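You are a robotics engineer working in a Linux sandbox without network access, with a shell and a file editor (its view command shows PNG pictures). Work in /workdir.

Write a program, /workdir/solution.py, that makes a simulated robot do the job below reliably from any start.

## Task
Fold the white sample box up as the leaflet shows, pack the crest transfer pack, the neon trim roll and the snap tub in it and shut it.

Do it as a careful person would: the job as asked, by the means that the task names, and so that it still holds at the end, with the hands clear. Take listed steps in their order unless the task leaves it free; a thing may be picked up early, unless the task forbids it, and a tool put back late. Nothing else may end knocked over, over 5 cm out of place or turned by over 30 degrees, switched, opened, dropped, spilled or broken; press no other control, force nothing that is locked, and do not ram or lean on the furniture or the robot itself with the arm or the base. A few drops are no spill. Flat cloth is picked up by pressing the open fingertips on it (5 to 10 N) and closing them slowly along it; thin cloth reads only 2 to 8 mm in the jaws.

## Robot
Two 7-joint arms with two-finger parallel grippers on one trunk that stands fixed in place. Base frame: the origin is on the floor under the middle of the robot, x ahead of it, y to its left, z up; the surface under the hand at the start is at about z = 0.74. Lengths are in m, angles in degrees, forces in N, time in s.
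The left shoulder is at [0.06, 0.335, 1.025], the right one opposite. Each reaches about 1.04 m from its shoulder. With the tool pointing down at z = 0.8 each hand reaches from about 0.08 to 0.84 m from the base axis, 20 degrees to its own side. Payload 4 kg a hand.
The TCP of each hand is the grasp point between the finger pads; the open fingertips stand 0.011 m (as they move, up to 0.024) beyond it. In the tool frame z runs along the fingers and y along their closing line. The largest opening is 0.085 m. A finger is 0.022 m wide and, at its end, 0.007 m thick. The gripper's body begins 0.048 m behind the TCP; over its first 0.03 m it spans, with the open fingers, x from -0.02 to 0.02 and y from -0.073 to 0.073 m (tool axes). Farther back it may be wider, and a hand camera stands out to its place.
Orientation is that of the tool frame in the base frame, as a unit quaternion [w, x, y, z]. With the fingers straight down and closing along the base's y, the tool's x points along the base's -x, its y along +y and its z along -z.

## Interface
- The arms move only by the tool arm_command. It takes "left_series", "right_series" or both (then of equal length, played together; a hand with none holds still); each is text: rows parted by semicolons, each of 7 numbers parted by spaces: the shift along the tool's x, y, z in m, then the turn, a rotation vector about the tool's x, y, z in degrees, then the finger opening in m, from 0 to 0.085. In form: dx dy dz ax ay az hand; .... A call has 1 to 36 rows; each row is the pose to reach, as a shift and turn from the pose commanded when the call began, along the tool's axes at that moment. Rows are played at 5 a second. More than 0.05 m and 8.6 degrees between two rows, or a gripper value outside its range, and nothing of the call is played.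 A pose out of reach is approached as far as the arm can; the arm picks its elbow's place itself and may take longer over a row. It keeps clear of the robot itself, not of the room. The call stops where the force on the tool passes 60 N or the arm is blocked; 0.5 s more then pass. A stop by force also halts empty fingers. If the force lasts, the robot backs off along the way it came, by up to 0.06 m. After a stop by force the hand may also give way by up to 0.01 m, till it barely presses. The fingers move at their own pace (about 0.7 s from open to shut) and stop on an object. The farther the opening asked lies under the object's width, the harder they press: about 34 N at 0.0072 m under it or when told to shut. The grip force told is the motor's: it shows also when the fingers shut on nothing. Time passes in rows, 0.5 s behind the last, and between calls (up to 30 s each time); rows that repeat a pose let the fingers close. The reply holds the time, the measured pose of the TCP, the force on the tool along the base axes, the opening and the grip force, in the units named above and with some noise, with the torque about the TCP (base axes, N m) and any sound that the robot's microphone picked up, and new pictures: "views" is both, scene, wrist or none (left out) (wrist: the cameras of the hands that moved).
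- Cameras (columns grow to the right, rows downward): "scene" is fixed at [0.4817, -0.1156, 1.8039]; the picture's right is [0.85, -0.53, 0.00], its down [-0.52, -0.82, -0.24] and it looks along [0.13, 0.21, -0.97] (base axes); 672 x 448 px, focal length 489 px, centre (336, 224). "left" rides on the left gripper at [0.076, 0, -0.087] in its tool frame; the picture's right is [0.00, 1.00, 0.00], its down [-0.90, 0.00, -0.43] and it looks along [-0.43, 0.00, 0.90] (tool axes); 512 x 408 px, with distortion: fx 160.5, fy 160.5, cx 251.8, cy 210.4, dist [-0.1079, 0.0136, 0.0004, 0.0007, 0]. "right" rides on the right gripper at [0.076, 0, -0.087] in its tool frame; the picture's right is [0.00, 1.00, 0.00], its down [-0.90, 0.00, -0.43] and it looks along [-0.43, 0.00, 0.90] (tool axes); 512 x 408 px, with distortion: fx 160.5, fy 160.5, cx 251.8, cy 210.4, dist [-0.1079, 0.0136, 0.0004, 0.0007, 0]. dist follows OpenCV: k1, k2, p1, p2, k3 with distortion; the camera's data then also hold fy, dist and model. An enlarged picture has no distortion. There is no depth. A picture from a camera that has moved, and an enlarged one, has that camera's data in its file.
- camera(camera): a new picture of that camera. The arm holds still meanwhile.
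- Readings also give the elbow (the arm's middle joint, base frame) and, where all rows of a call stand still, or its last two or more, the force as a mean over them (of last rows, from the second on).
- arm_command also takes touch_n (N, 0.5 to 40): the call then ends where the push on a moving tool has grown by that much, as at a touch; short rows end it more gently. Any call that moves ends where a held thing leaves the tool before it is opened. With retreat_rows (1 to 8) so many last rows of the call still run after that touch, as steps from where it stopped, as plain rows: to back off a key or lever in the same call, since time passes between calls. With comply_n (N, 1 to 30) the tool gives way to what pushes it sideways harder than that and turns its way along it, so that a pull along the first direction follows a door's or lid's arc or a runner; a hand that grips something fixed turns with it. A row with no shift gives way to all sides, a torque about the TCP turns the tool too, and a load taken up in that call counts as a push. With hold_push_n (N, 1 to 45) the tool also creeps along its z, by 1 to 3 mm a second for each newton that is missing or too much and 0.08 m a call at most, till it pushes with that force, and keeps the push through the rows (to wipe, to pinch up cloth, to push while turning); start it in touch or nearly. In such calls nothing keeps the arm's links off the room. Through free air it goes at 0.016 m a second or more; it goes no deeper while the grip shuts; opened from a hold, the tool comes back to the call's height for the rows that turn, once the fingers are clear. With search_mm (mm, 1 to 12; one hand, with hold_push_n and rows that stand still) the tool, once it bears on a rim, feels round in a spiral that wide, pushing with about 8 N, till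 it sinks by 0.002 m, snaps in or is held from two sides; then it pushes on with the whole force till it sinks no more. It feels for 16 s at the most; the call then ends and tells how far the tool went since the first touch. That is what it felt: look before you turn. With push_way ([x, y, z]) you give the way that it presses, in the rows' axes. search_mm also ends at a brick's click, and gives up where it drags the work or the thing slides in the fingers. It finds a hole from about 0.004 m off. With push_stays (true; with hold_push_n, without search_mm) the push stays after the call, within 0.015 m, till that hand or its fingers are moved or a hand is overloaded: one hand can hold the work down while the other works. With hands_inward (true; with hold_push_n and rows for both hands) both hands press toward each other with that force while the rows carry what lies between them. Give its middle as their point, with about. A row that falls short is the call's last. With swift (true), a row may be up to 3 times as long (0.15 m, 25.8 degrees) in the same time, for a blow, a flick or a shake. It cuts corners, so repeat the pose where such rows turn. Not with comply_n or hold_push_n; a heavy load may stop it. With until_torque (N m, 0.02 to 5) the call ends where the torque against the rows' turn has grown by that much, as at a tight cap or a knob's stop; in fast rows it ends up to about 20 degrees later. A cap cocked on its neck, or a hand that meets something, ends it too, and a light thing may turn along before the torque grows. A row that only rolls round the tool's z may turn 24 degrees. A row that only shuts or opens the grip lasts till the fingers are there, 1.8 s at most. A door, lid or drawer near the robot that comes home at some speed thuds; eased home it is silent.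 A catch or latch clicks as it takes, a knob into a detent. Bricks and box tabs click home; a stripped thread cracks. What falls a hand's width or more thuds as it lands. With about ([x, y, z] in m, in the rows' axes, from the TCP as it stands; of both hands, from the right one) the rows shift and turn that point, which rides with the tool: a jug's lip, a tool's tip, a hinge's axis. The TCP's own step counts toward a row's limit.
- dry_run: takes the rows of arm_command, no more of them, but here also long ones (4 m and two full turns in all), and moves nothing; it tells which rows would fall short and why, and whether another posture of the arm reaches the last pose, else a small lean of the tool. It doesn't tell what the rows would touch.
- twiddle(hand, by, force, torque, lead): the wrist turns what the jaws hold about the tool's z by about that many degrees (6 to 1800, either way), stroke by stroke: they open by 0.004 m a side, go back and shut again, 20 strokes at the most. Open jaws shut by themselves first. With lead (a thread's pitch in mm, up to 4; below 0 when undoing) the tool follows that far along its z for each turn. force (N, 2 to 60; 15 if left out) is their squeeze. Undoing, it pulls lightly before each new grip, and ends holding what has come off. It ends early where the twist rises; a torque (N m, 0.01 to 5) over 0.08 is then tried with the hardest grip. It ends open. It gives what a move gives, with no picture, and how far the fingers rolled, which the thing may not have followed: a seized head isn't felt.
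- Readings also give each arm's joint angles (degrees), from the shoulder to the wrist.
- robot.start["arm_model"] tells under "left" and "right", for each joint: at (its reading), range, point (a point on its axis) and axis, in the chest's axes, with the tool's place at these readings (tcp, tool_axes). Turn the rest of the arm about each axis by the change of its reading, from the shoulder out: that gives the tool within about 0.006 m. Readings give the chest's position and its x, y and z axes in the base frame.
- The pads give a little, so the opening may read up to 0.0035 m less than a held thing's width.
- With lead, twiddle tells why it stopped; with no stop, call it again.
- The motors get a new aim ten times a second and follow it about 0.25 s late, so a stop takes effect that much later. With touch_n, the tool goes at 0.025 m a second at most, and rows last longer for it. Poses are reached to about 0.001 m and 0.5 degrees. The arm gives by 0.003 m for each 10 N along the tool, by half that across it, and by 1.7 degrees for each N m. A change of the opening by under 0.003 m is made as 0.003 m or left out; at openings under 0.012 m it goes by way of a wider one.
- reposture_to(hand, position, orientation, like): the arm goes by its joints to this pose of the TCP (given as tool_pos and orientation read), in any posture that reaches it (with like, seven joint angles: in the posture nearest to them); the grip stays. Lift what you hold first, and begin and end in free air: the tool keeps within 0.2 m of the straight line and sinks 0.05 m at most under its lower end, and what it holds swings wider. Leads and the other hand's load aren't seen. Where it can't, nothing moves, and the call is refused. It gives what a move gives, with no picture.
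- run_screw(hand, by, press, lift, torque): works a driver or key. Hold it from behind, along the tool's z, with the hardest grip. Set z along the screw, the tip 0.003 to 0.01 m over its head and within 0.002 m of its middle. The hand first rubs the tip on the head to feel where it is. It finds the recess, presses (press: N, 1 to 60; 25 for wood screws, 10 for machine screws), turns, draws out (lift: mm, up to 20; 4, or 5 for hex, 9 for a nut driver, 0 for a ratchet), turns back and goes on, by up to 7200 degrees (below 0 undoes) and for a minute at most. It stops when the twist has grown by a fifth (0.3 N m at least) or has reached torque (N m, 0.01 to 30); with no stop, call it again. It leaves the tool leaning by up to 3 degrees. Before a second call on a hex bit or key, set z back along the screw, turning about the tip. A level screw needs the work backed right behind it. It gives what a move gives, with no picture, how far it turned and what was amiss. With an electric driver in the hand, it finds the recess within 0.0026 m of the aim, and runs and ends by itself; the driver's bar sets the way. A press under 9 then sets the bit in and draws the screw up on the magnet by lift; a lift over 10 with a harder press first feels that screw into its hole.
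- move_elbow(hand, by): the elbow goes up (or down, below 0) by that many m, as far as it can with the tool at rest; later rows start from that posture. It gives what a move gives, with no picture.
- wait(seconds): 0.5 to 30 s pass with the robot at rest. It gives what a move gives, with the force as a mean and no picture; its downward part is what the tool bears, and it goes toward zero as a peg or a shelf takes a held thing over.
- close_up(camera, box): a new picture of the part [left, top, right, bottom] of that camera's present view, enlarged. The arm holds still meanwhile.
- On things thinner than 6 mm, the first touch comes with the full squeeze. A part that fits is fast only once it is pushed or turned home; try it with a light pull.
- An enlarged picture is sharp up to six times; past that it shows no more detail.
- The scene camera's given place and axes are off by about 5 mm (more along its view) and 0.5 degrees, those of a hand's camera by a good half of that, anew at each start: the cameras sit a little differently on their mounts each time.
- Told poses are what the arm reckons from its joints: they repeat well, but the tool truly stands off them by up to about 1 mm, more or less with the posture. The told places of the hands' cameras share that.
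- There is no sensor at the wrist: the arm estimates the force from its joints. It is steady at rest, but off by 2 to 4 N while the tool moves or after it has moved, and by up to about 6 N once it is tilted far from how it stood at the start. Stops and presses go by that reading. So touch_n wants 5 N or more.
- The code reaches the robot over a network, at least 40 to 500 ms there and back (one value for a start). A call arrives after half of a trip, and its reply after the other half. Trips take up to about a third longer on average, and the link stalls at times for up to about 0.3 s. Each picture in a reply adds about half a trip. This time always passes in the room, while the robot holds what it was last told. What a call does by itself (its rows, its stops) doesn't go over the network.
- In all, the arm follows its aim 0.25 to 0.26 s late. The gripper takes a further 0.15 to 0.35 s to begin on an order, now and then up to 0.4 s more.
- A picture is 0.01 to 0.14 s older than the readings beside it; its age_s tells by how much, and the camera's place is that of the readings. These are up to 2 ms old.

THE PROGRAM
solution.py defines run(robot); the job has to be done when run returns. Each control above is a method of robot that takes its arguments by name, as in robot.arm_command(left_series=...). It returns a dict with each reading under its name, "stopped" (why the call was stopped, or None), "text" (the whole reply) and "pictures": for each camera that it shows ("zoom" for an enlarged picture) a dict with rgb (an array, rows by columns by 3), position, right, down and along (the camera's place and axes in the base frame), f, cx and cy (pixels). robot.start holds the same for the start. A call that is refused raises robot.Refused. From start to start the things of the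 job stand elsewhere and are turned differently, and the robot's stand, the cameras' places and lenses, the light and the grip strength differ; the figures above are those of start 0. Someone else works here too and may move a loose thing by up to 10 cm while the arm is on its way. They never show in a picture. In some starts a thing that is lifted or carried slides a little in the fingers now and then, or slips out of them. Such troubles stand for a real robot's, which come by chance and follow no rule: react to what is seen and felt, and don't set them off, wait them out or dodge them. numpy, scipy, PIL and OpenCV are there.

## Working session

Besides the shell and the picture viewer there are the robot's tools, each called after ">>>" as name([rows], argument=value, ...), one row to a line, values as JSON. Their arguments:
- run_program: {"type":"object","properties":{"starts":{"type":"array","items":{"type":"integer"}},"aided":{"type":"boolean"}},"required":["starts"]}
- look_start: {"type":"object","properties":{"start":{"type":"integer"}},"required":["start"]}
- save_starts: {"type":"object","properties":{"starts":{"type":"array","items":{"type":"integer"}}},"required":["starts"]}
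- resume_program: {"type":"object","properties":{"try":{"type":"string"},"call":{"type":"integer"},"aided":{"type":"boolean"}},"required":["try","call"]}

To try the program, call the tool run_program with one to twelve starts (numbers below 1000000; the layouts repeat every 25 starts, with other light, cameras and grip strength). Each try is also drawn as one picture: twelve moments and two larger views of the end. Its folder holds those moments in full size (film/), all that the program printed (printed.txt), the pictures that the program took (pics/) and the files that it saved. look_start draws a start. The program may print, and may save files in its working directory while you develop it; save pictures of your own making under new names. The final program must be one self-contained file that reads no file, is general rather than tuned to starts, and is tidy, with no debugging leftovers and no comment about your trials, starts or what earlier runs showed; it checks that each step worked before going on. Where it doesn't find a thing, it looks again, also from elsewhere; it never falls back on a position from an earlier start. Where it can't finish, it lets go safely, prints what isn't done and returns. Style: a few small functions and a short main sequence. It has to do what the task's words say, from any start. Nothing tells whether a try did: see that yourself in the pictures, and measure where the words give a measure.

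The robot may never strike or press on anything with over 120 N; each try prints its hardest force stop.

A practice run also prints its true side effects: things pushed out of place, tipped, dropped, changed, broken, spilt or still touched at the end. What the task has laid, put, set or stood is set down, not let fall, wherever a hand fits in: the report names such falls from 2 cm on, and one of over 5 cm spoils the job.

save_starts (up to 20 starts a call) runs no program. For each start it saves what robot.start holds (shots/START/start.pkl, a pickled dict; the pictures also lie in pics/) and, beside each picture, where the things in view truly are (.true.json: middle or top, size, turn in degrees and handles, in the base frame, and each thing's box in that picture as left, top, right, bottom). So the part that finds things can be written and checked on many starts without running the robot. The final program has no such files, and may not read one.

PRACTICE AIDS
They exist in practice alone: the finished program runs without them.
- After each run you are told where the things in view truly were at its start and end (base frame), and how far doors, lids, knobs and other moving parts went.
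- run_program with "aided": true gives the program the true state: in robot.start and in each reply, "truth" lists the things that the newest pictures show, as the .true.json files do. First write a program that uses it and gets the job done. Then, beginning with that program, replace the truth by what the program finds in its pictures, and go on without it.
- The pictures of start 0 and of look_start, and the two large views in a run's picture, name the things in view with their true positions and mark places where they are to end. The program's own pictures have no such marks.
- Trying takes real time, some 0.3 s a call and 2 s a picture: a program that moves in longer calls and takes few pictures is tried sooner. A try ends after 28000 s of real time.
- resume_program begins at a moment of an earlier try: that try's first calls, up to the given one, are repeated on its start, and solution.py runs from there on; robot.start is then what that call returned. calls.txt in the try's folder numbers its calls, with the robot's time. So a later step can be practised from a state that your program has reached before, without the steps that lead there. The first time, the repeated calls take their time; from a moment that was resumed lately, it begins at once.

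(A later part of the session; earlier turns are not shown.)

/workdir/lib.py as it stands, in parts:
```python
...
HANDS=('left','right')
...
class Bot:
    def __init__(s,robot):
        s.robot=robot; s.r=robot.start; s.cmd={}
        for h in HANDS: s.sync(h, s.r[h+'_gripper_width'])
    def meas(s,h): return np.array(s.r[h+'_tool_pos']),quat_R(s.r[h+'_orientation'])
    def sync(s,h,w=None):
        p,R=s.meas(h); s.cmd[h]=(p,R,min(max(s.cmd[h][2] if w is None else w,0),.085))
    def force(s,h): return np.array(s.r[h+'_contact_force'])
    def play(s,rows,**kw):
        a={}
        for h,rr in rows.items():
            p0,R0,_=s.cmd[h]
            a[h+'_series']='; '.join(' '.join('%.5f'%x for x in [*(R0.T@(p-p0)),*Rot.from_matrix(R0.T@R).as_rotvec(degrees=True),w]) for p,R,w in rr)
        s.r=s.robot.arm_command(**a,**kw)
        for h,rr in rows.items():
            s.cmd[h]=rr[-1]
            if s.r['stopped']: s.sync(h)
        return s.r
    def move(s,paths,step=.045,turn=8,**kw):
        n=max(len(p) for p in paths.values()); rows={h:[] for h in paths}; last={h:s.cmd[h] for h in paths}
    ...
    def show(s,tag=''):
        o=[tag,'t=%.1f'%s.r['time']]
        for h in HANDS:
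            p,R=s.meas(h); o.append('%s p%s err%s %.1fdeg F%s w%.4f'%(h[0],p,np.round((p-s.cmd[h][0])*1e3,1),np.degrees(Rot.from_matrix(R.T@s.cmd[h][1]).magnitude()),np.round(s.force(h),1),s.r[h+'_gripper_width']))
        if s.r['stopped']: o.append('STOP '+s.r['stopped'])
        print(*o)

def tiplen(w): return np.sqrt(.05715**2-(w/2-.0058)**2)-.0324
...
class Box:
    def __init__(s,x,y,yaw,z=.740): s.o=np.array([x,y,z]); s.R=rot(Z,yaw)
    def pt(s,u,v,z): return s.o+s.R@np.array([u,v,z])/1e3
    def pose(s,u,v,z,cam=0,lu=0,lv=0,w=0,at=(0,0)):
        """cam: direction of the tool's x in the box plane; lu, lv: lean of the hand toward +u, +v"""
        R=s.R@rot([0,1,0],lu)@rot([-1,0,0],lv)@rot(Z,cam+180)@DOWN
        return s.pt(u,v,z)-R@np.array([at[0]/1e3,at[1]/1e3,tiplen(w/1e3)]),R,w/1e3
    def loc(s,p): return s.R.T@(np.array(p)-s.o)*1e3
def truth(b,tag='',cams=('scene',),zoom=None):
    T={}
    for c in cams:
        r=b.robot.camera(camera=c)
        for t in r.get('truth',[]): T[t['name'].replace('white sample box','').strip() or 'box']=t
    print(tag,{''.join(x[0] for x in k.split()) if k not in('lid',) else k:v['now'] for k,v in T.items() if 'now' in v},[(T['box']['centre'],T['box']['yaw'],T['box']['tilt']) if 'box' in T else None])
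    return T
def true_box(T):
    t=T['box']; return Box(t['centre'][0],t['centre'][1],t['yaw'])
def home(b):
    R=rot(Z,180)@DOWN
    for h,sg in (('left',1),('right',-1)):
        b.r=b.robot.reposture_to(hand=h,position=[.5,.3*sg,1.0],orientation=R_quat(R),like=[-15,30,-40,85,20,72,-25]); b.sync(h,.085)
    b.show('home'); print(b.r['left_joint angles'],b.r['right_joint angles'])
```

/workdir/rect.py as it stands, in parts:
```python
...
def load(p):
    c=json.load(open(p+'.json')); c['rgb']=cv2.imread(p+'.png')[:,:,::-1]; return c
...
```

View /workdir/view/m0.png

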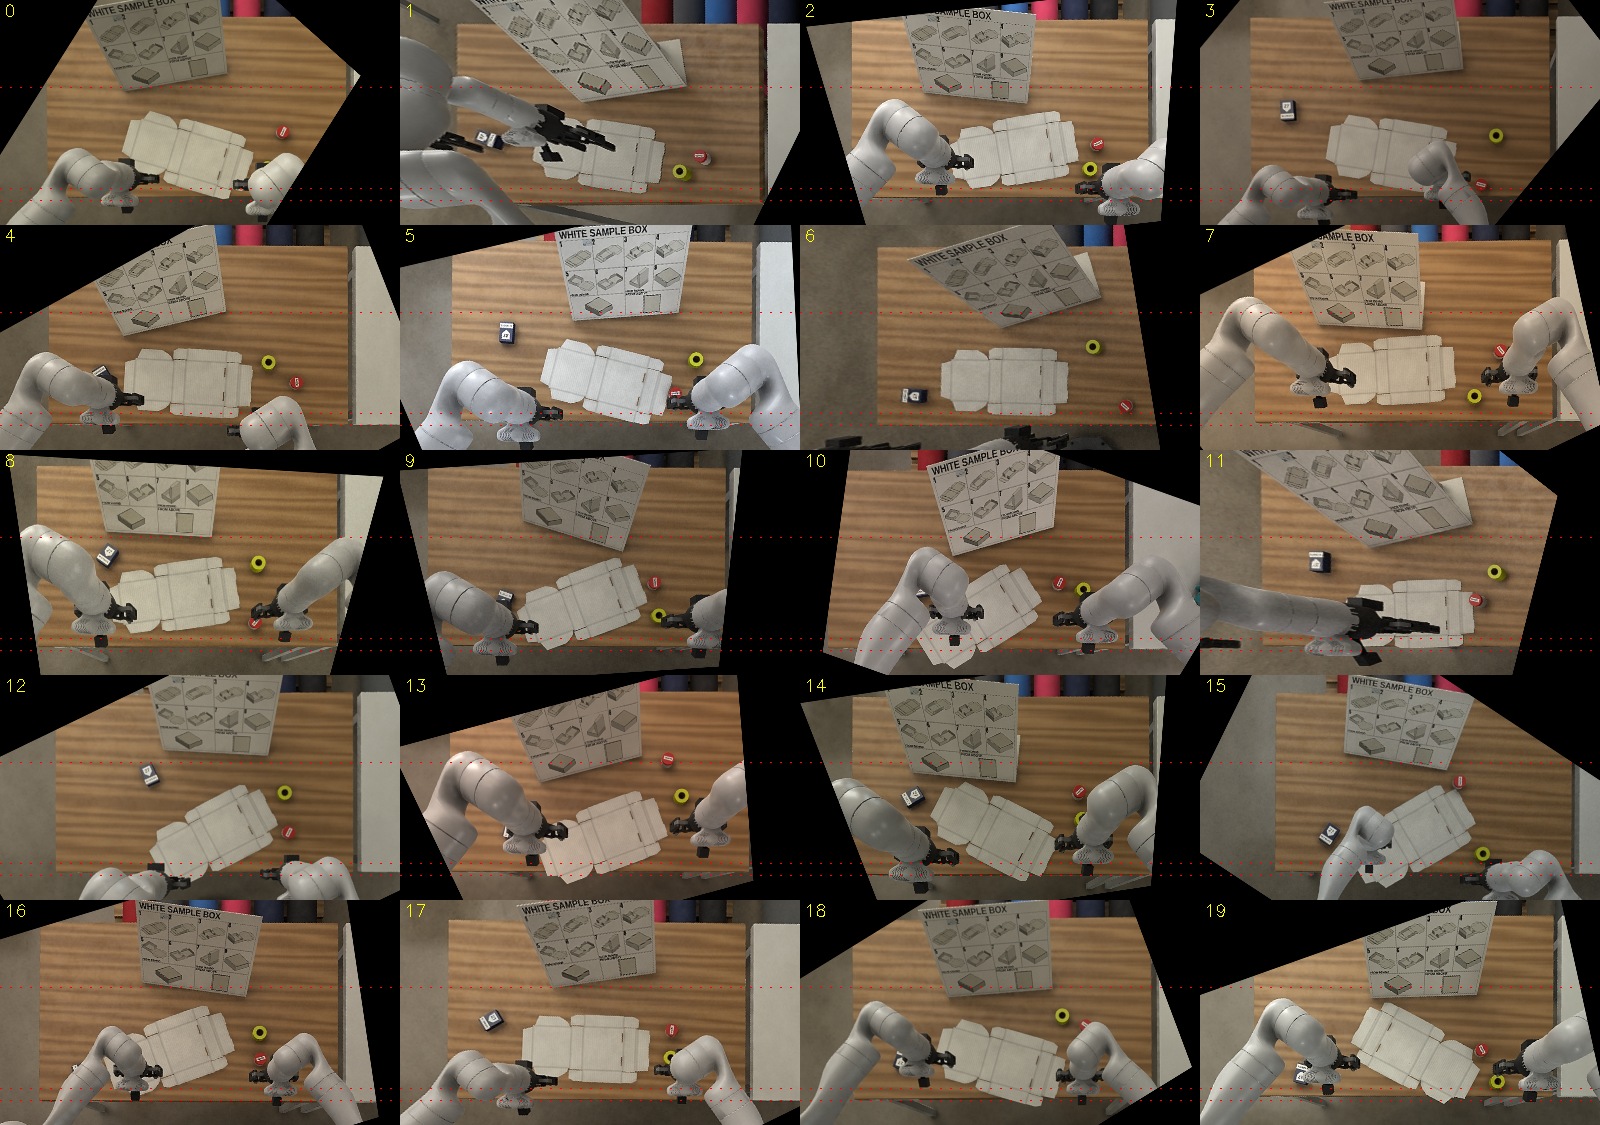

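```bash
cd /workdir
python3 - <<'E'
import re
s=open('/workdir/lib.py').read()
s=s.replace('''w=0,at=(0,0)):''','''w=0,at=None):''')
s=s.replace('''        return s.pt(u,v,z)-R@np.array([at[0]''','''        if at is None: at=(-11*np.sign(round(R[2,0],2)),-(6.5+w/2)*np.sign(round(R[2,1],2)))
        return s.pt(u,v,z)-R@np.array([at[0]''')
s=s.replace('''o.append('%s p%s err%s %.1fdeg F%s w%.4f'%(h[0],p,np.round((p-s.cmd[h][0])*1e3,1),np.degrees(Rot.from_matrix(R.T@s.cmd[h][1]).magnitude()),np.round(s.force(h),1),s.r[h+'_gripper_width']))''',
'''o.append('%s e%s %.1f° F%s w%.1f'%(h[0],np.round((p-s.cmd[h][0])*1e3,1).tolist(),np.degrees(Rot.from_matrix(R.T@s.cmd[h][1]).magnitude()),np.round(s.force(h),1).tolist(),1e3*s.r[h+'_gripper_width']))''')
s=s.replace("        print(*o)\n","        extra=[l for l in s.r['text'].split('\\n') if ':' not in l or any(k in l for k in ('sound','click','hear'))]\n        print(*o,*extra)\n")
open('/workdir/lib.py','w').write(s)
E
cat > solution.py <<'E'
import os,sys
sys.path.insert(0,'/workdir')
from lib import *
def arc(B,sg,a0,a1,P,v=-10,r0=45.5):
    path=[]
    for a in np.arange(a0+5,a1+1,5):
        r=r0 if a<=45 else 42; d=1.5
        t=np.radians(a)
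        path.append(B.pose(sg*(86.5+r*np.cos(t)+d*np.sin(t)),v,1.5+r*np.sin(t)-d*np.cos(t),**P))
    return path
def run(robot):
    b=Bot(robot)
    home(b)
    T=truth(b,'start'); B=true_box(T)
    L=dict(cam=0,lv=10); R=dict(cam=0,lv=-10)
    def both(B,z): return {'left':[B.pose(30,250,z,**L)],'right':[B.pose(0,-105,z,**R)]}
    b.move(both(B,80)); b.move(both(B,10)); b.move(both(B,-5),step=.005); b.show('press')
    y0=T['box']['yaw']
    for k in np.linspace(0,1,5)[1:]:
        C=Box(B.o[0]+(.55-B.o[0])*k,B.o[1]+(-.05-B.o[1])*k,y0*(1-k))
        b.move(both(C,-5),step=.006); b.show('drag')
    b.move(both(C,40)); b.move(both(C,150)); 
    T=truth(b,'dragged'); B=true_box(T)
    H=dict(cam=0,lv=30)
    b.move({'left':[B.pose(0,40,60,**H),B.pose(0,40,8,**H),B.pose(0,40,-7,**H),B.pose(0,40,-7,**H)]}); b.show('hold'); print(b.r['left_joint angles'])
    P=dict(cam=0,at=(-11,0))
    b.move({'right':[B.pose(145,-10,80,**P),B.pose(145,-10,10,**P),B.pose(145,-10,0,**P),B.pose(145,-10,0,**P)]}); b.show('beside'); print(b.r['right_joint angles'])
    b.move({'right':[B.pose(132,-10,0,**P)]*3},step=.004); b.show('push')
    for a0,a1 in ((0,15),(15,45),(45,90),(90,110)):
        path=arc(B,1,a0,a1,P)
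        b.move({'right':path+path[-1:]*2}); b.show('arc%d'%a1); truth(b,'a')
    b.move({'right':[B.pose(125,-10,45,**P),B.pose(125,-10,90,**P)]},step=.015); b.show('off'); truth(b,'released')
    robot.wait(seconds=5); truth(b,'later')
E
```

```text
(no output)
```

>>> run_program(starts=[13], aided=true)

```text
start 13: the program ran to its end; ended at 62 s after 28 calls; force stops 0; side effects: sample box is still touched; picture: runs/007_start13/film.png
truly, at the start (base frame, m): white sample box middle [0.614, -0.073, 0.741], turned 20.0 degrees; crest transfer pack middle [0.612, 0.337, 0.751], turned 166.0 degrees; white sample box inside top [0.614, -0.071, 0.743], turned 20.0 degrees; neon trim roll middle [0.753, -0.322, 0.752], turned 47.0 degrees; snap tub middle [0.895, -0.268, 0.755], turned -104.0 degrees; white sample box left front ear middle [0.548, -0.212, 0.741], turned to -0.0 degrees (shut 90.0, open 0.0); white sample box inner wall middle [0.67, -0.223, 0.741], turned to 0.0 degrees (shut 90.0, open 0.0); white sample box wall top middle [0.66, -0.198, 0.741], turned to -0.0 degrees (shut 90.0, open 0.0); white sample box front wall middle [0.651, -0.172, 0.741], turned to -0.0 degrees (shut 90.0, open 0.0); white sample box lid middle [0.543, 0.121, 0.741], turned to -0.0 degrees (shut 90.0, open 0.0); white sample box lid flap middle [0.51, 0.211, 0.741], turned to 0.0 degrees (shut 90.0, open 0.0); white sample box left lid wing middle [0.448, 0.089, 0.741], turned to 0.0 degrees (shut 90.0, open 0.0); white sample box left side middle [0.511, -0.111, 0.741], turned to 0.0 degrees (shut 90.0, open 0.0); white sample box right lid wing middle [0.636, 0.158, 0.741], turned to 0.0 degrees (shut 90.0, open 0.0); white sample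 box back wall middle [0.578, 0.026, 0.741], turned to -0.0 degrees (shut 90.0, open 0.0); white sample box left back ear middle [0.474, -0.012, 0.741], turned to 0.0 degrees (shut 90.0, open 0.0)
truly, at the end (base frame, m): white sample box middle [0.572, -0.057, 0.741], turned 5.0 degrees; crest transfer pack middle [0.612, 0.337, 0.751], turned 166.0 degrees; white sample box inside top [0.572, -0.056, 0.743], turned 5.0 degrees; neon trim roll middle [0.753, -0.322, 0.752], turned 47.0 degrees; snap tub middle [0.895, -0.268, 0.755], turned -104.0 degrees; white sample box back wall middle [0.562, 0.048, 0.741], turned to 0.0 degrees (shut 90.0, open 0.0); white sample box right side middle [0.682, -0.048, 0.742], turned to 0.7 degrees (shut 90.0, open 0.0); white sample box left side middle [0.461, -0.067, 0.742], turned to 0.0 degrees (shut 90.0, open 0.0); white sample box left back ear middle [0.452, 0.038, 0.742], turned to 0.0 degrees (shut 90.0, open 0.0); white sample box right back ear middle [0.673, 0.057, 0.742], turned to 0.0 degrees (shut 90.0, open 0.0); white sample box right front ear middle [0.691, -0.155, 0.742], turned to 0.0 degrees (shut 90.0, open 0.0); white sample box front wall middle [0.581, -0.163, 0.742], turned to 0.0 degrees (shut 90.0, open 0.0); white sample box lid middle [0.554, 0.148, 0.742], turned to -0.0 degrees (shut 90.0, open 0.0); white sample box wall top middle [0.583, -0.19, 0.742], turned to 0.0 degrees (shut 90.0, open 0.0); white sample box left front ear middle [0.471, -0.174, 0.742], turned to 0.0 degrees (shut 90.0, open 0.0); white sample box left lid wing middle [0.453, 0.143, 0.742], turned to 0.0 degrees (shut 90.0, open 0.0)
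truly, parts that move: white sample box left front ear turns from 90 (shut) to 0 (open) degrees: -0 at the start, -0 to -0 on the way, 0 at the end; white sample box inner wall turns from 90 (shut) to 0 (open) degrees: 0 at the start, 0 to 0 on the way, -0 at the end; white sample box wall top turns from 90 (shut) to 0 (open) degrees: -0 at the start, -0 to -0 on the way, 0 at the end; white sample box front wall turns from 90 (shut) to 0 (open) degrees: -0 at the start, -0 to -0 on the way, 0 at the end; white sample box lid turns from 90 (shut) to 0 (open) degrees: -0 at the start, -0 to -0 on the way, -0 at the end; white sample box lid flap turns from 90 (shut) to 0 (open) degrees: 0 at the start, 0 to 0 on the way, 0 at the end; white sample box left lid wing turns from 90 (shut) to 0 (open) degrees: 0 at the start, 0 to 0 on the way, 0 at the end; white sample box left side turns from 90 (shut) to 0 (open) degrees: 0 at the start, 0 to 0 on the way, 0 at the end
5 l e[0.2, -3.7, 6.7] 0.4° F[-1.7, -4.4, 12.6] w0.0 r e[3.1, -0.1, 6.1] 0.7° F[5.1, -0.1, 6.8] w0.0
drag t=29.2 l e[0.2, -3.8, 6.6] 0.5° F[-2.2, -3.7, 12.0] w0.0 r e[4.2, -0.8, 6.3] 0.5° F[5.3, 0.3, 8.0] w0.0
drag t=31.0 l e[-0.1, -3.1, 7.0] 0.2° F[-3.3, -1.8, 12.3] w0.0 r e[3.7, -0.7, 6.1] 0.5° F[6.0, 0.1, 6.9] w0.0
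dragged {'fw': 0.0, 'wt': 0.0, 'lid': 0.0, 'lf': 0.0, 'iw': 0.0, 'rlw': 0.0, 'lfe': 0.0, 'ls': 0.0, 'llw': 0.0, 'rfe': 0.0, 'bw': -0.0} [([0.571, -0.055, 0.742], 6.0, 0)]
hold t=37.3 l e[1.3, -1.1, 7.7] 0.6° F[-0.8, 1.9, 11.8] w0.0 r e[-0.2, 0.2, -0.7] 0.4° F[-0.9, 1.9, 0.3] w0.0
[-1.7, 60.3, -39.5, 89.4, 14.0, 24.4, -34.5]
beside t=40.6 l e[1.4, -1.1, 7.7] 0.6° F[-0.7, 1.9, 12.0] w0.0 r e[-0.2, -0.1, -0.7] 0.3° F[-1.5, 0.5, 4.3] w0.0
[19.8, 79.6, -22.7, 17.7, 22.2, 84.1, -20.4]
push t=42.6 l e[0.8, -1.4, 7.6] 0.7° F[-1.4, 1.8, 12.1] w0.0 r e[2.4, -0.4, -0.6] 0.4° F[6.9, 1.7, -0.2] w0.0
arc15 t=44.3 l e[0.5, -1.8, 7.7] 0.7° F[-1.5, 1.6, 11.9] w0.0 r e[-0.9, 0.2, -1.5] 0.3° F[-0.3, 0.3, -0.4] w0.0
a {'rs': 0.7, 'bw': 0.0, 'rfe': 0.0, 'rbe': 0.0, 'ls': 0.0, 'lbe': 0.0, 'fw': 0.0, 'lid': -0.0, 'wt': 0.0, 'lfe': 0.0, 'llw': 0.0} [([0.571, -0.057, 0.741], 5.0, 0)]
arc45 t=47.0 l e[0.6, -1.8, 7.7] 0.7° F[-1.3, 1.5, 11.8] w0.0 r e[-0.8, 0.1, -1.0] 0.3° F[-0.2, 1.3, -0.9] w0.0
a {'rs': 0.7, 'bw': 0.0, 'rfe': 0.0, 'ls': 0.0, 'rbe': 0.0, 'lbe': 0.0, 'fw': 0.0, 'lid': -0.0, 'wt': 0.0, 'lfe': 0.0, 'llw': 0.0} [([0.571, -0.057, 0.741], 5.0, 0)]
arc90 t=50.3 l e[0.7, -1.8, 7.7] 0.7° F[-1.1, 1.4, 11.7] w0.0 r e[-0.5, -0.0, -1.3] 0.3° F[-0.3, 0.5, 0.3] w0.0
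a {'bw': 0.0, 'rs': 0.7, 'ls': 0.0, 'rfe': 0.0, 'lbe': 0.0, 'rbe': 0.0, 'fw': 0.0, 'lid': -0.0, 'wt': 0.0, 'lfe': 0.0, 'llw': 0.0} [([0.571, -0.057, 0.741], 5.0, 0)]
arc110 t=52.6 l e[0.8, -1.9, 7.7] 0.7° F[-0.9, 1.3, 11.6] w0.0 r e[-0.3, 0.2, -1.1] 0.3° F[-0.6, 0.7, -0.5] w0.0
a {'bw': 0.0, 'rs': 0.7, 'ls': 0.0, 'rfe': 0.0, 'lbe': 0.0, 'rbe': 0.0, 'fw': 0.0, 'lid': -0.0, 'wt': 0.0, 'iw': -0.0, 'lfe': 0.0} [([0.572, -0.057, 0.741], 5.0, 0)]
off t=55.0 l e[0.8, -1.9, 7.7] 0.7° F[-0.8, 1.1, 11.6] w0.0 r e[-0.3, 0.4, -1.3] 0.3° F[-0.8, 1.2, 0.7] w0.0
released {'bw': 0.0, 'rs': 0.7, 'ls': 0.0, 'lbe': 0.0, 'rbe': 0.0, 'rfe': 0.0, 'fw': 0.0, 'lid': -0.0, 'wt': 0.0, 'lfe': 0.0, 'llw': 0.0} [([0.572, -0.057, 0.741], 5.0, 0)]
later {'bw': 0.0, 'rs': 0.7, 'ls': 0.0, 'lbe': 0.0, 'rbe': 0.0, 'rfe': 0.0, 'fw': 0.0, 'lid': -0.0, 'wt': 0.0, 'lfe': 0.0, 'llw': 0.0} [([0.572, -0.057, 0.741], 5.0, 0)]
```

```bash
cd /workdir; head -16 $(ls -d runs/* | tail -1)/printed.txt | cut -c1-240
```

```text
home t=18.4 l e[0.1, 0.0, -0.1] 0.2° F[0.9, -1.4, 0.3] w85.1 r e[0.0, 0.0, 0.0] 0.0° F[0.0, 1.2, -0.5] w85.1
[-21.2, 24.8, -37.0, 89.1, 15.5, 71.4, -18.1] [-22.2, 24.8, -38.2, 89.3, 15.9, 71.2, -18.6]
start {'lf': 0.0, 'lfe': -0.0, 'lid': -0.0, 'iw': 0.0, 'ls': 0.0, 'wt': -0.0, 'rlw': 0.0, 'fw': -0.0, 'llw': 0.0, 'bw': -0.0, 'lbe': 0.0} [([0.614, -0.073, 0.741], 20.0, 0)]
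press t=24.0 l e[0.5, -0.8, 6.8] 0.4° F[-2.5, 1.6, 12.3] w0.0 r e[-0.3, 0.1, 6.1] 0.2° F[-3.4, -1.0, 10.6] w0.0
drag t=25.8 l e[0.5, -3.9, 6.8] 0.5° F[-2.8, -4.1, 11.8] w0.0 r e[3.9, -0.6, 6.3] 0.5° F[4.5, -0.1, 6.1] w0.0
drag t=27.5 l e[0.2, -3.7, 6.7] 0.4° F[-1.7, -4.4, 12.6] w0.0 r e[3.1, -0.1, 6.1] 0.7° F[5.1, -0.1, 6.8] w0.0
drag t=29.2 l e[0.2, -3.8, 6.6] 0.5° F[-2.2, -3.7, 12.0] w0.0 r e[4.2, -0.8, 6.3] 0.5° F[5.3, 0.3, 8.0] w0.0
drag t=31.0 l e[-0.1, -3.1, 7.0] 0.2° F[-3.3, -1.8, 12.3] w0.0 r e[3.7, -0.7, 6.1] 0.5° F[6.0, 0.1, 6.9] w0.0
dragged {'fw': 0.0, 'wt': 0.0, 'lid': 0.0, 'lf': 0.0, 'iw': 0.0, 'rlw': 0.0, 'lfe': 0.0, 'ls': 0.0, 'llw': 0.0, 'rfe': 0.0, 'bw': -0.0} [([0.571, -0.055, 0.742], 6.0, 0)]
hold t=37.3 l e[1.3, -1.1, 7.7] 0.6° F[-0.8, 1.9, 11.8] w0.0 r e[-0.2, 0.2, -0.7] 0.4° F[-0.9, 1.9, 0.3] w0.0
[-1.7, 60.3, -39.5, 89.4, 14.0, 24.4, -34.5]
beside t=40.6 l e[1.4, -1.1, 7.7] 0.6° F[-0.7, 1.9, 12.0] w0.0 r e[-0.2, -0.1, -0.7] 0.3° F[-1.5, 0.5, 4.3] w0.0
[19.8, 79.6, -22.7, 17.7, 22.2, 84.1, -20.4]
push t=42.6 l e[0.8, -1.4, 7.6] 0.7° F[-1.4, 1.8, 12.1] w0.0 r e[2.4, -0.4, -0.6] 0.4° F[6.9, 1.7, -0.2] w0.0
arc15 t=44.3 l e[0.5, -1.8, 7.7] 0.7° F[-1.5, 1.6, 11.9] w0.0 r e[-0.9, 0.2, -1.5] 0.3° F[-0.3, 0.3, -0.4] w0.0
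a {'rs': 0.7, 'bw': 0.0, 'rfe': 0.0, 'rbe': 0.0, 'ls': 0.0, 'lbe': 0.0, 'fw': 0.0, 'lid': -0.0, 'wt': 0.0, 'lfe': 0.0, 'llw': 0.0} [([0.571, -0.057, 0.741], 5.0, 0)]
```

```bash
cd /workdir; python3 - <<'E'
s=open('/workdir/lib.py').read()
s=s.replace('''        for h in HANDS: s.sync(h, s.r[h+'_gripper_width'])
''','''        for h in HANDS: s.sync(h, s.r[h+'_gripper_width'])
        s.log={}
        if src:
            import pickle,glob
            s.log={t:c for t,c in pickle.load(open(glob.glob('/workdir/runs/%s*/cmd.pkl'%src)[0],'rb')).items() if t<=s.r['time']+.01}
            s.cmd=dict(s.log[max(s.log)])
    def save(s):
        import pickle
        s.log[s.r['time']]=dict(s.cmd); pickle.dump(s.log,open('cmd.pkl','wb'))
''').replace("def __init__(s,robot):","def __init__(s,robot,src=None):")
s=s.replace('''            if s.r['stopped']: s.sync(h)
''','''            if s.r['stopped']: s.sync(h)
        s.save()
''')
s=s.replace("def truth(b,tag='',cams=('scene',),zoom=None):","def truth(b,tag='',cams=('scene',),only=None):")
s=s.replace('''    print(tag,{''.join(x[0] for x in k.split()) if k not in('lid',) else k:v['now'] for k,v in T.items() if 'now' in v},''','''    A={''.join(x[0] for x in k.split()) if k not in('lid',) else k:v['now'] for k,v in T.items() if 'now' in v}
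    print('   >',tag,' '.join('%s=%.1f'%(k,A[k]) for k in sorted(A) if abs(A[k])>.25),''')
open('/workdir/lib.py','w').write(s)
E
head -20 runs/007_start13/calls.txt | tr '\n' ';'
cat > solution.py <<'E'
import os,sys
sys.path.insert(0,'/workdir')
from lib import *
def run(robot):
    b=Bot(robot)
    T=truth(b,'dragged'); B=true_box(T)
    H=dict(cam=0,lv=30)
    b.move({'left':[B.pose(0,20,60,**H),B.pose(0,20,8,**H),B.pose(0,20,-16,**H),B.pose(0,20,-16,**H)]}); b.show('hold')
    P=dict(cam=0,at=(-11,0))
    for pre in (4,8):
        b.move({'right':[B.pose(145,-10,80,**P),B.pose(145,-10,10,**P),B.pose(145,-10,0,**P),B.pose(145,-10,0,**P)]}); b.show('beside')
        b.move({'right':[B.pose(135-pre,-10,0,**P)]*3},step=.004); b.show('push')
        for z in (1,2,3,4,6,8,10,14,18):
            b.move({'right':[B.pose(86.5+np.sqrt(48.5**2-z*z)-pre,-10,z,**P)]*2}); b.show('z%d'%z); truth(b,'')
        b.move({'right':[B.pose(150,-10,25,**P)]*2}); b.show('off'); truth(b,'')
E
```

```text
1 9.1 s reposture_to;2 18.4 s reposture_to;3 18.6 s camera;4 21.4 s arm_command;5 22.6 s arm_command;6 24.0 s arm_command;7 25.8 s arm_command;8 27.5 s arm_command;9 29.2 s arm_command;10 31.0 s arm_command;11 32.7 s arm_command;12 34.2 s arm_command;13 34.4 s camera;14 37.3 s arm_command;15 40.6 s arm_command;16 42.6 s arm_command;17 44.3 s arm_command;18 44.5 s camera;19 47.0 s arm_command;20 47.2 s camera;
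```

>>> resume_program(try="runs/007_start13", call=12, aided=true)

```text
start 13: the program ran to its end; ended at 77 s after 46 calls; force stops 0; side effects: sample box is still touched; picture: runs/008_start13/film.png
truly, at the start (base frame, m): white sample box middle [0.614, -0.073, 0.741], turned 20.0 degrees; crest transfer pack middle [0.612, 0.337, 0.751], turned 166.0 degrees; white sample box inside top [0.614, -0.071, 0.743], turned 20.0 degrees; neon trim roll middle [0.753, -0.322, 0.752], turned 47.0 degrees; snap tub middle [0.895, -0.268, 0.755], turned -104.0 degrees; white sample box left front ear middle [0.548, -0.212, 0.741], turned to -0.0 degrees (shut 90.0, open 0.0); white sample box inner wall middle [0.67, -0.223, 0.741], turned to 0.0 degrees (shut 90.0, open 0.0); white sample box wall top middle [0.66, -0.198, 0.741], turned to -0.0 degrees (shut 90.0, open 0.0); white sample box front wall middle [0.651, -0.172, 0.741], turned to -0.0 degrees (shut 90.0, open 0.0); white sample box lid middle [0.543, 0.121, 0.741], turned to -0.0 degrees (shut 90.0, open 0.0); white sample box lid flap middle [0.51, 0.211, 0.741], turned to 0.0 degrees (shut 90.0, open 0.0); white sample box left lid wing middle [0.448, 0.089, 0.741], turned to 0.0 degrees (shut 90.0, open 0.0); white sample box left side middle [0.511, -0.111, 0.741], turned to 0.0 degrees (shut 90.0, open 0.0); white sample box right lid wing middle [0.636, 0.158, 0.741], turned to 0.0 degrees (shut 90.0, open 0.0); white sample box back wall middle [0.578, 0.026, 0.741], turned to -0.0 degrees (shut 90.0, open 0.0); white sample box left back ear middle [0.474, -0.012, 0.741], turned to 0.0 degrees (shut 90.0, open 0.0)
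truly, at the end (base frame, m): white sample box middle [0.572, -0.059, 0.741], turned 5.0 degrees; crest transfer pack middle [0.612, 0.337, 0.751], turned 166.0 degrees; white sample box inside top [0.572, -0.057, 0.743], turned 5.0 degrees; neon trim roll middle [0.753, -0.322, 0.752], turned 47.0 degrees; snap tub middle [0.895, -0.268, 0.755], turned -104.0 degrees; white sample box right side middle [0.682, -0.049, 0.742], turned to 0.1 degrees (shut 90.0, open 0.0); white sample box back wall middle [0.563, 0.047, 0.742], turned to 0.0 degrees (shut 90.0, open 0.0); white sample box left side middle [0.462, -0.068, 0.742], turned to 0.0 degrees (shut 90.0, open 0.0); white sample box right front ear middle [0.691, -0.156, 0.742], turned to 0.0 degrees (shut 90.0, open 0.0); white sample box right back ear middle [0.673, 0.055, 0.742], turned to 0.0 degrees (shut 90.0, open 0.0); white sample box front wall middle [0.581, -0.164, 0.742], turned to 0.0 degrees (shut 90.0, open 0.0); white sample box left back ear middle [0.453, 0.037, 0.742], turned to 0.0 degrees (shut 90.0, open 0.0); white sample box wall top middle [0.583, -0.191, 0.742], turned to 0.0 degrees (shut 90.0, open 0.0); white sample box left front ear middle [0.471, -0.175, 0.742], turned to 0.0 degrees (shut 90.0, open 0.0); white sample box lid middle [0.555, 0.147, 0.742], turned to -0.0 degrees (shut 90.0, open 0.0); white sample box inner wall middle [0.586, -0.218, 0.742], turned to -0.0 degrees (shut 90.0, open 0.0)
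truly, parts that move: white sample box left front ear turns from 90 (shut) to 0 (open) degrees: -0 at the start, -0 to -0 on the way, 0 at the end; white sample box inner wall turns from 90 (shut) to 0 (open) degrees: 0 at the start, 0 to 0 on the way, -0 at the end; white sample box wall top turns from 90 (shut) to 0 (open) degrees: -0 at the start, -0 to -0 on the way, 0 at the end; white sample box front wall turns from 90 (shut) to 0 (open) degrees: -0 at the start, -0 to -0 on the way, 0 at the end; white sample box lid turns from 90 (shut) to 0 (open) degrees: -0 at the start, -0 to -0 on the way, -0 at the end; white sample box lid flap turns from 90 (shut) to 0 (open) degrees: 0 at the start, 0 to 0 on the way, 0 at the end; white sample box left lid wing turns from 90 (shut) to 0 (open) degrees: 0 at the start, 0 to 0 on the way, 0 at the end; white sample box left side turns from 90 (shut) to 0 (open) degrees: 0 at the start, 0 to 0 on the way, 0 at the end
.5] w0.0 r e[-0.6, 0.9, 0.5] 0.2° F[-0.1, -0.9, 0.8] w0.0
   >   [([0.573, -0.058, 0.741], 5.0, 0)]
z10 t=52.7 l e[2.3, -3.2, 16.2] 1.1° F[-3.4, 4.2, 26.5] w0.0 r e[-0.5, 1.2, 0.3] 0.2° F[0.3, -0.5, -1.0] w0.0
   >   [([0.573, -0.058, 0.741], 5.0, 0)]
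z14 t=54.2 l e[2.3, -3.2, 16.2] 1.1° F[-3.4, 4.0, 26.3] w0.0 r e[-0.5, 0.9, -0.4] 0.2° F[-0.6, 0.4, -0.8] w0.0
   >   [([0.573, -0.058, 0.741], 5.0, 0)]
z18 t=55.6 l e[2.3, -3.3, 16.2] 1.1° F[-3.3, 4.0, 26.4] w0.0 r e[-0.9, 1.0, 0.4] 0.1° F[0.5, 1.6, -2.5] w0.0
   >   [([0.573, -0.058, 0.741], 5.0, 0)]
off t=57.5 l e[2.4, -3.3, 16.2] 1.1° F[-3.2, 3.9, 26.3] w0.0 r e[-0.6, 0.2, -0.2] 0.1° F[-2.5, 1.7, -0.2] w0.0
   >   [([0.573, -0.058, 0.741], 5.0, 0)]
beside t=59.8 l e[2.5, -3.3, 16.2] 1.1° F[-3.1, 3.9, 26.3] w0.0 r e[-0.5, 0.8, 0.5] 0.1° F[-0.5, 0.9, 2.4] w0.0
push t=61.9 l e[1.7, -3.9, 16.2] 1.1° F[-3.8, 3.4, 26.4] w0.0 r e[7.1, 0.0, 4.3] 1.5° F[12.9, 3.8, -1.1] w0.0
z1 t=63.0 l e[1.6, -4.0, 16.2] 1.1° F[-3.9, 3.2, 26.5] w0.0 r e[7.0, -0.2, 3.7] 1.4° F[12.9, 3.1, -1.7] w0.0
   >  rs=5.0 [([0.572, -0.058, 0.741], 5.0, 0)]
z2 t=64.6 l e[1.5, -4.1, 16.2] 1.1° F[-4.1, 3.2, 26.5] w0.0 r e[6.9, -0.4, 3.5] 1.4° F[12.5, 2.2, -1.7] w0.0
   >  rs=6.0 [([0.572, -0.059, 0.741], 5.0, 0)]
z3 t=66.0 l e[1.4, -4.2, 16.2] 1.2° F[-4.1, 3.1, 26.5] w0.0 r e[6.7, -0.4, 3.3] 1.4° F[12.2, 1.9, -1.8] w0.0
   >  rs=6.8 [([0.572, -0.059, 0.741], 5.0, 0)]
z4 t=67.5 l e[1.3, -4.3, 16.2] 1.2° F[-4.2, 2.9, 26.6] w0.0 r e[6.7, -0.5, 2.7] 1.3° F[11.2, 1.1, -2.1] w0.0
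   >  rs=7.2 [([0.572, -0.059, 0.741], 5.0, 0)]
z6 t=69.0 l e[1.3, -4.3, 16.2] 1.2° F[-3.9, 2.8, 26.3] w0.0 r e[-0.0, 0.7, 0.2] 0.2° F[-2.0, -0.8, -0.5] w0.0
   >   [([0.572, -0.059, 0.741], 5.0, 0)]
z8 t=70.5 l e[1.4, -4.4, 16.2] 1.2° F[-3.8, 2.7, 26.1] w0.0 r e[-0.6, 0.8, 0.0] 0.2° F[0.3, 0.4, -0.9] w0.0
   >   [([0.572, -0.059, 0.741], 5.0, 0)]
z10 t=72.0 l e[1.4, -4.4, 16.2] 1.2° F[-3.7, 2.6, 26.2] w0.0 r e[-0.8, 0.9, 0.5] 0.2° F[0.0, -0.2, -0.2] w0.0
   >   [([0.572, -0.059, 0.741], 5.0, 0)]
z14 t=73.5 l e[1.4, -4.4, 16.2] 1.2° F[-3.7, 2.6, 26.2] w0.0 r e[-0.6, 0.7, 0.7] 0.2° F[0.1, 2.0, -1.2] w0.0
   >   [([0.572, -0.059, 0.741], 5.0, 0)]
z18 t=75.1 l e[1.5, -4.4, 16.2] 1.2° F[-3.6, 2.6, 26.3] w0.0 r e[-0.2, 0.7, 0.5] 0.2° F[0.1, 0.3, -1.9] w0.0
   >   [([0.572, -0.059, 0.741], 5.0, 0)]
off t=76.9 l e[1.5, -4.4, 16.2] 1.1° F[-3.5, 2.5, 26.0] w0.0 r e[-0.7, 0.5, 0.4] 0.1° F[-2.1, -0.4, 1.6] w0.0
   >   [([0.572, -0.059, 0.741], 5.0, 0)]
```

```bash
cd /workdir; head -24 $(ls -d runs/* | tail -1)/printed.txt | cut -c1-240
```

```text
   > dragged  [([0.571, -0.055, 0.742], 6.0, 0)]
hold t=37.3 l e[2.1, -2.4, 16.4] 1.0° F[-4.0, 5.4, 26.3] w0.0 r e[-0.6, 0.2, 0.0] 0.1° F[-1.5, 1.5, 0.6] w0.0
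beside t=40.8 l e[2.2, -2.5, 16.4] 1.0° F[-3.8, 5.2, 26.8] w0.0 r e[-0.6, 0.0, 0.3] 0.1° F[-1.0, 0.6, 0.0] w0.0
push t=42.7 l e[2.3, -2.6, 16.3] 0.9° F[-3.8, 5.1, 27.0] w0.0 r e[4.3, 1.1, 2.4] 1.2° F[8.3, 2.6, -1.8] w0.0
z1 t=43.8 l e[2.2, -2.7, 16.3] 0.9° F[-3.9, 4.9, 27.0] w0.0 r e[4.2, 1.0, 2.3] 1.2° F[8.6, 2.4, -1.7] w0.0
   >  rs=4.0 [([0.573, -0.057, 0.741], 6.0, 0)]
z2 t=45.3 l e[2.2, -2.8, 16.3] 0.9° F[-3.9, 4.8, 26.9] w0.0 r e[4.4, 0.9, 2.1] 1.0° F[7.8, 2.2, -1.6] w0.0
   >  rs=4.8 [([0.573, -0.057, 0.741], 6.0, 0)]
z3 t=46.8 l e[2.2, -2.9, 16.3] 1.1° F[-3.8, 4.7, 26.9] w0.0 r e[4.2, 0.8, 2.2] 0.9° F[7.7, 2.0, -2.8] w0.0
   >  rs=6.0 [([0.573, -0.057, 0.741], 6.0, 0)]
z4 t=48.3 l e[2.2, -3.0, 16.1] 1.1° F[-3.8, 4.6, 26.8] w0.0 r e[3.9, 0.4, 2.2] 0.9° F[7.5, 2.1, -2.2] w0.0
   >  rs=7.1 [([0.573, -0.057, 0.741], 5.0, 0)]
z6 t=49.8 l e[2.2, -3.1, 16.1] 1.1° F[-3.8, 4.5, 26.8] w0.0 r e[3.8, 0.2, 1.5] 0.9° F[7.3, 2.8, -1.7] w0.0
   >  rs=9.1 [([0.573, -0.057, 0.741], 5.0, 0)]
z8 t=51.3 l e[2.2, -3.2, 16.1] 1.1° F[-3.5, 4.3, 26.5] w0.0 r e[-0.6, 0.9, 0.5] 0.2° F[-0.1, -0.9, 0.8] w0.0
   >   [([0.573, -0.058, 0.741], 5.0, 0)]
z10 t=52.7 l e[2.3, -3.2, 16.2] 1.1° F[-3.4, 4.2, 26.5] w0.0 r e[-0.5, 1.2, 0.3] 0.2° F[0.3, -0.5, -1.0] w0.0
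   >   [([0.573, -0.058, 0.741], 5.0, 0)]
z14 t=54.2 l e[2.3, -3.2, 16.2] 1.1° F[-3.4, 4.0, 26.3] w0.0 r e[-0.5, 0.9, -0.4] 0.2° F[-0.6, 0.4, -0.8] w0.0
   >   [([0.573, -0.058, 0.741], 5.0, 0)]
z18 t=55.6 l e[2.3, -3.3, 16.2] 1.1° F[-3.3, 4.0, 26.4] w0.0 r e[-0.9, 1.0, 0.4] 0.1° F[0.5, 1.6, -2.5] w0.0
   >   [([0.573, -0.058, 0.741], 5.0, 0)]
off t=57.5 l e[2.4, -3.3, 16.2] 1.1° F[-3.2, 3.9, 26.3] w0.0 r e[-0.6, 0.2, -0.2] 0.1° F[-2.5, 1.7, -0.2] w0.0
   >   [([0.573, -0.058, 0.741], 5.0, 0)]
```

```bash
cd /workdir; cat > solution.py <<'E'
import os,sys
sys.path.insert(0,'/workdir')
from lib import *
def run(robot):
    b=Bot(robot)
    B=Box(.55,-.36,0)
    for w,lu,lv in [(0,0,0),(0,-5,0),(0,-10,0),(0,-20,0),(0,-40,0),(0,0,-5),(0,0,-10),(0,0,-20),(0,0,-35),(0,0,10),(0,0,20),(40,0,0),(40,0,-10),(40,0,-20),(40,0,-30),(85,0,0)]:
        P=dict(cam=0,lu=lu,lv=lv,w=w)
        b.move({'right':[B.pose(0,0,20,**P)]*2})
        b.move({'right':[B.pose(0,0,4,**P),B.pose(0,0,0,**P),B.pose(0,0,-3,**P),B.pose(0,0,-5,**P),B.pose(0,0,-5,**P),B.pose(0,0,-5,**P)]})
        p,R=b.meas('right'); 
        tip=p+R[:,2]*tiplen(w/1e3)
        print(w,lu,lv,'tip centre height %.2f'%((tip[2]-.74)*1e3),'x_z %.3f y_z %.3f'%(R[2,0],R[2,1]),'model %.2f'%(11*abs(R[2,0])+(6.5+w/2)*abs(R[2,1])),b.force('right'),b.r['right_gripper_width'])
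        b.move({'right':[B.pose(0,0,20,**P)]})
E
```

```text
(no output)
```

>>> resume_program(try="runs/007_start13", call=12)

```text
start 13: the program ran to its end; ended at 106 s after 48 calls; force stops 0; side effects: none; picture: runs/009_start13/film.png
truly, at the start (base frame, m): white sample box middle [0.614, -0.073, 0.741], turned 20.0 degrees; crest transfer pack middle [0.612, 0.337, 0.751], turned 166.0 degrees; white sample box inside top [0.614, -0.071, 0.743], turned 20.0 degrees; neon trim roll middle [0.753, -0.322, 0.752], turned 47.0 degrees; snap tub middle [0.895, -0.268, 0.755], turned -104.0 degrees; white sample box left front ear middle [0.548, -0.212, 0.741], turned to -0.0 degrees (shut 90.0, open 0.0); white sample box inner wall middle [0.67, -0.223, 0.741], turned to 0.0 degrees (shut 90.0, open 0.0); white sample box wall top middle [0.66, -0.198, 0.741], turned to -0.0 degrees (shut 90.0, open 0.0); white sample box front wall middle [0.651, -0.172, 0.741], turned to -0.0 degrees (shut 90.0, open 0.0); white sample box lid middle [0.543, 0.121, 0.741], turned to -0.0 degrees (shut 90.0, open 0.0); white sample box lid flap middle [0.51, 0.211, 0.741], turned to 0.0 degrees (shut 90.0, open 0.0); white sample box left lid wing middle [0.448, 0.089, 0.741], turned to 0.0 degrees (shut 90.0, open 0.0); white sample box left side middle [0.511, -0.111, 0.741], turned to 0.0 degrees (shut 90.0, open 0.0); white sample box right lid wing middle [0.636, 0.158, 0.741], turned to 0.0 degrees (shut 90.0, open 0.0); white sample box back wall middle [0.578, 0.026, 0.741], turned to -0.0 degrees (shut 90.0, open 0.0); white sample box left back ear middle [0.474, -0.012, 0.741], turned to 0.0 degrees (shut 90.0, open 0.0)
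truly, at the end (base frame, m): white sample box middle [0.571, -0.055, 0.742], turned 6.0 degrees; crest transfer pack middle [0.612, 0.337, 0.751], turned 166.0 degrees; white sample box inside top [0.571, -0.054, 0.743], turned 6.0 degrees; neon trim roll middle [0.753, -0.322, 0.752], turned 47.0 degrees; snap tub middle [0.895, -0.268, 0.755], turned -104.0 degrees; white sample box inner wall middle [0.587, -0.215, 0.742], turned to 0.0 degrees (shut 90.0, open 0.0); white sample box wall top middle [0.584, -0.188, 0.742], turned to 0.0 degrees (shut 90.0, open 0.0); white sample box lid middle [0.551, 0.15, 0.741], turned to 0.0 degrees (shut 90.0, open 0.0); white sample box lid flap middle [0.542, 0.245, 0.742], turned to 0.0 degrees (shut 90.0, open 0.0); white sample box right lid wing middle [0.651, 0.163, 0.742], turned to 0.0 degrees (shut 90.0, open 0.0); white sample box front wall middle [0.582, -0.161, 0.742], turned to 0.0 degrees (shut 90.0, open 0.0); white sample box left front ear middle [0.472, -0.173, 0.742], turned to 0.0 degrees (shut 90.0, open 0.0); white sample box left lid wing middle [0.451, 0.143, 0.742], turned to 0.0 degrees (shut 90.0, open 0.0); white sample box back wall middle [0.561, 0.05, 0.742], turned to -0.0 degrees (shut 90.0, open 0.0); white sample box right back ear middle [0.671, 0.06, 0.742], turned to 0.0 degrees (shut 90.0, open 0.0); white sample box right front ear middle [0.692, -0.152, 0.742], turned to 0.0 degrees (shut 90.0, open 0.0)
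truly, parts that move: white sample box left front ear turns from 90 (shut) to 0 (open) degrees: -0 at the start, -0 to -0 on the way, 0 at the end; white sample box inner wall turns from 90 (shut) to 0 (open) degrees: 0 at the start, 0 to 0 on the way, 0 at the end; white sample box wall top turns from 90 (shut) to 0 (open) degrees: -0 at the start, -0 to -0 on the way, 0 at the end; white sample box front wall turns from 90 (shut) to 0 (open) degrees: -0 at the start, -0 to -0 on the way, 0 at the end; white sample box lid turns from 90 (shut) to 0 (open) degrees: -0 at the start, -0 to -0 on the way, 0 at the end; white sample box lid flap turns from 90 (shut) to 0 (open) degrees: 0 at the start, 0 to 0 on the way, 0 at the end; white sample box left lid wing turns from 90 (shut) to 0 (open) degrees: 0 at the start, 0 to 0 on the way, 0 at the end; white sample box left side turns from 90 (shut) to 0 (open) degrees: 0 at the start, 0 to 0 on the way, 0 at the end
0 0 0 tip centre height -0.85 x_z 0.000 y_z 0.000 model 0.00 [-2.5  0.5 12.1] 0.0
0 -5 0 tip centre height 0.04 x_z 0.086 y_z -0.002 model 0.96 [-3.2  0.4 12.2] 0.0
0 -10 0 tip centre height 1.02 x_z 0.173 y_z -0.004 model 1.93 [-3.1 -0.1 11.7] 0.0
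0 -20 0 tip centre height 3.14 x_z 0.345 y_z 0.001 model 3.80 [-3.6  0.9 11.9] 0.0
0 -40 0 tip centre height 6.83 x_z 0.646 y_z -0.002 model 7.12 [-4.6  2.1 12.7] 0.0
0 0 -5 tip centre height -0.46 x_z 0.002 y_z -0.088 model 0.60 [-3.   0.9 11.3] 0.0
0 0 -10 tip centre height -0.38 x_z 0.002 y_z -0.173 model 1.15 [-2.4  0.   9.9] 0.0
0 0 -20 tip centre height 0.38 x_z 0.001 y_z -0.348 model 2.28 [-3.2  1.4  9.8] 0.0
0 0 -35 tip centre height 1.74 x_z -0.002 y_z -0.578 model 3.77 [-0.7  0.7 10.5] 0.0
0 0 10 tip centre height -0.20 x_z -0.002 y_z 0.169 model 1.12 [-4.3  0.6 12.4] 0.0
0 0 20 tip centre height 0.83 x_z 0.004 y_z 0.343 model 2.27 [-2.4  0.2 12.6] 0.0
40 0 0 tip centre height -0.66 x_z 0.004 y_z -0.000 model 0.04 [-2.3  1.9 11.3] 0.0403
40 0 -10 tip centre height 3.36 x_z 0.004 y_z -0.165 model 4.42 [-2.2 -1.   8.8] 0.0403
40 0 -20 tip centre height 5.79 x_z 0.000 y_z -0.337 model 8.93 [-2.9 -2.   8.7] 0.0409
40 0 -30 tip centre height 9.30 x_z 0.002 y_z -0.499 model 13.24 [-0.2 -2.6  6.8] 0.0409
85 0 0 tip centre height -1.01 x_z 0.002 y_z -0.002 model 0.12 [-2.9  1.3 11.8] 0.0855
```

```bash
cd /workdir
cat > solution.py <<'E'
import os,sys
sys.path.insert(0,'/workdir')
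from lib import *
def run(robot):
    b=Bot(robot)
    T=truth(b,'dragged'); B=true_box(T)
    H=dict(cam=0,lv=30)
    b.move({'left':[B.pose(0,20,60,**H),B.pose(0,20,8,**H),B.pose(0,20,-10,**H),B.pose(0,20,-10,**H)]}); b.show('hold')
    P=dict(cam=0,at=(-11,0))
    def arc(a,pre,d=0):
        t=np.radians(a); r=48.5-pre
        return 86.5+r*np.cos(t)+1.5*np.sin(t),1.5+r*np.sin(t)-1.5*np.cos(t)-d
    # A
    b.move({'right':[B.pose(145,-10,80,**P),B.pose(145,-10,10,**P),B.pose(145,-10,-3,**P),B.pose(145,-10,-3,**P)]}); b.show('beside')
    b.move({'right':[B.pose(132,-10,-3,**P)]*2},step=.004); b.show('push')
    b.move({'right':[B.pose(arc(a,3)[0],-10,arc(a,3,2)[1],**P) for a in (4,8,12,12)]}); b.show('A12'); truth(b)
    b.move({'right':[B.pose(arc(a,3)[0],-10,arc(a,3,2)[1],**P) for a in (16,20,20)]}); b.show('A20'); truth(b)
    b.move({'right':[B.pose(150,-10,20,**P)]*2}); b.show('off'); truth(b)
    # C: finger 2 is the one toward -v (tool +y)
    def C(u,z,yaw,roll): return B.pose(u,-45,z,cam=yaw,lv=-roll,w=40,at=(-11,26.5))
    b.move({'right':[C(150,20,7,0)]*3+[C(150,-3,7,0)]*2}); b.show('beside')
    b.move({'right':[C(135+6.5-3,-3,7,0)]*2},step=.004); b.show('push'); truth(b)
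    b.move({'right':[C(135+6.5-3,-3,7,r) for r in (3,6,8,8)]}); b.show('roll'); truth(b)
    b.move({'right':[C(135+k*6.5-3,-3,7*k,8) for k in (.5,0,-.5,-.5)]}); b.show('yaw'); truth(b)
    for aa in ((12,16,20,20),(25,30,35,40,45,45),(50,55,60,65,70,80,90,90),(100,110,110)):
        b.move({'right':[C(*arc(a,3 if a<50 else 5,7 if a<95 else 4),-3.5,8) for a in aa]}); b.show('arc%d'%aa[-1]); truth(b)
    b.move({'right':[C(130,40,0,8),C(130,90,0,8)]},step=.015); b.show('off'); truth(b)
    robot.wait(seconds=5); truth(b,'later')
E
```

```text
(no output)
```

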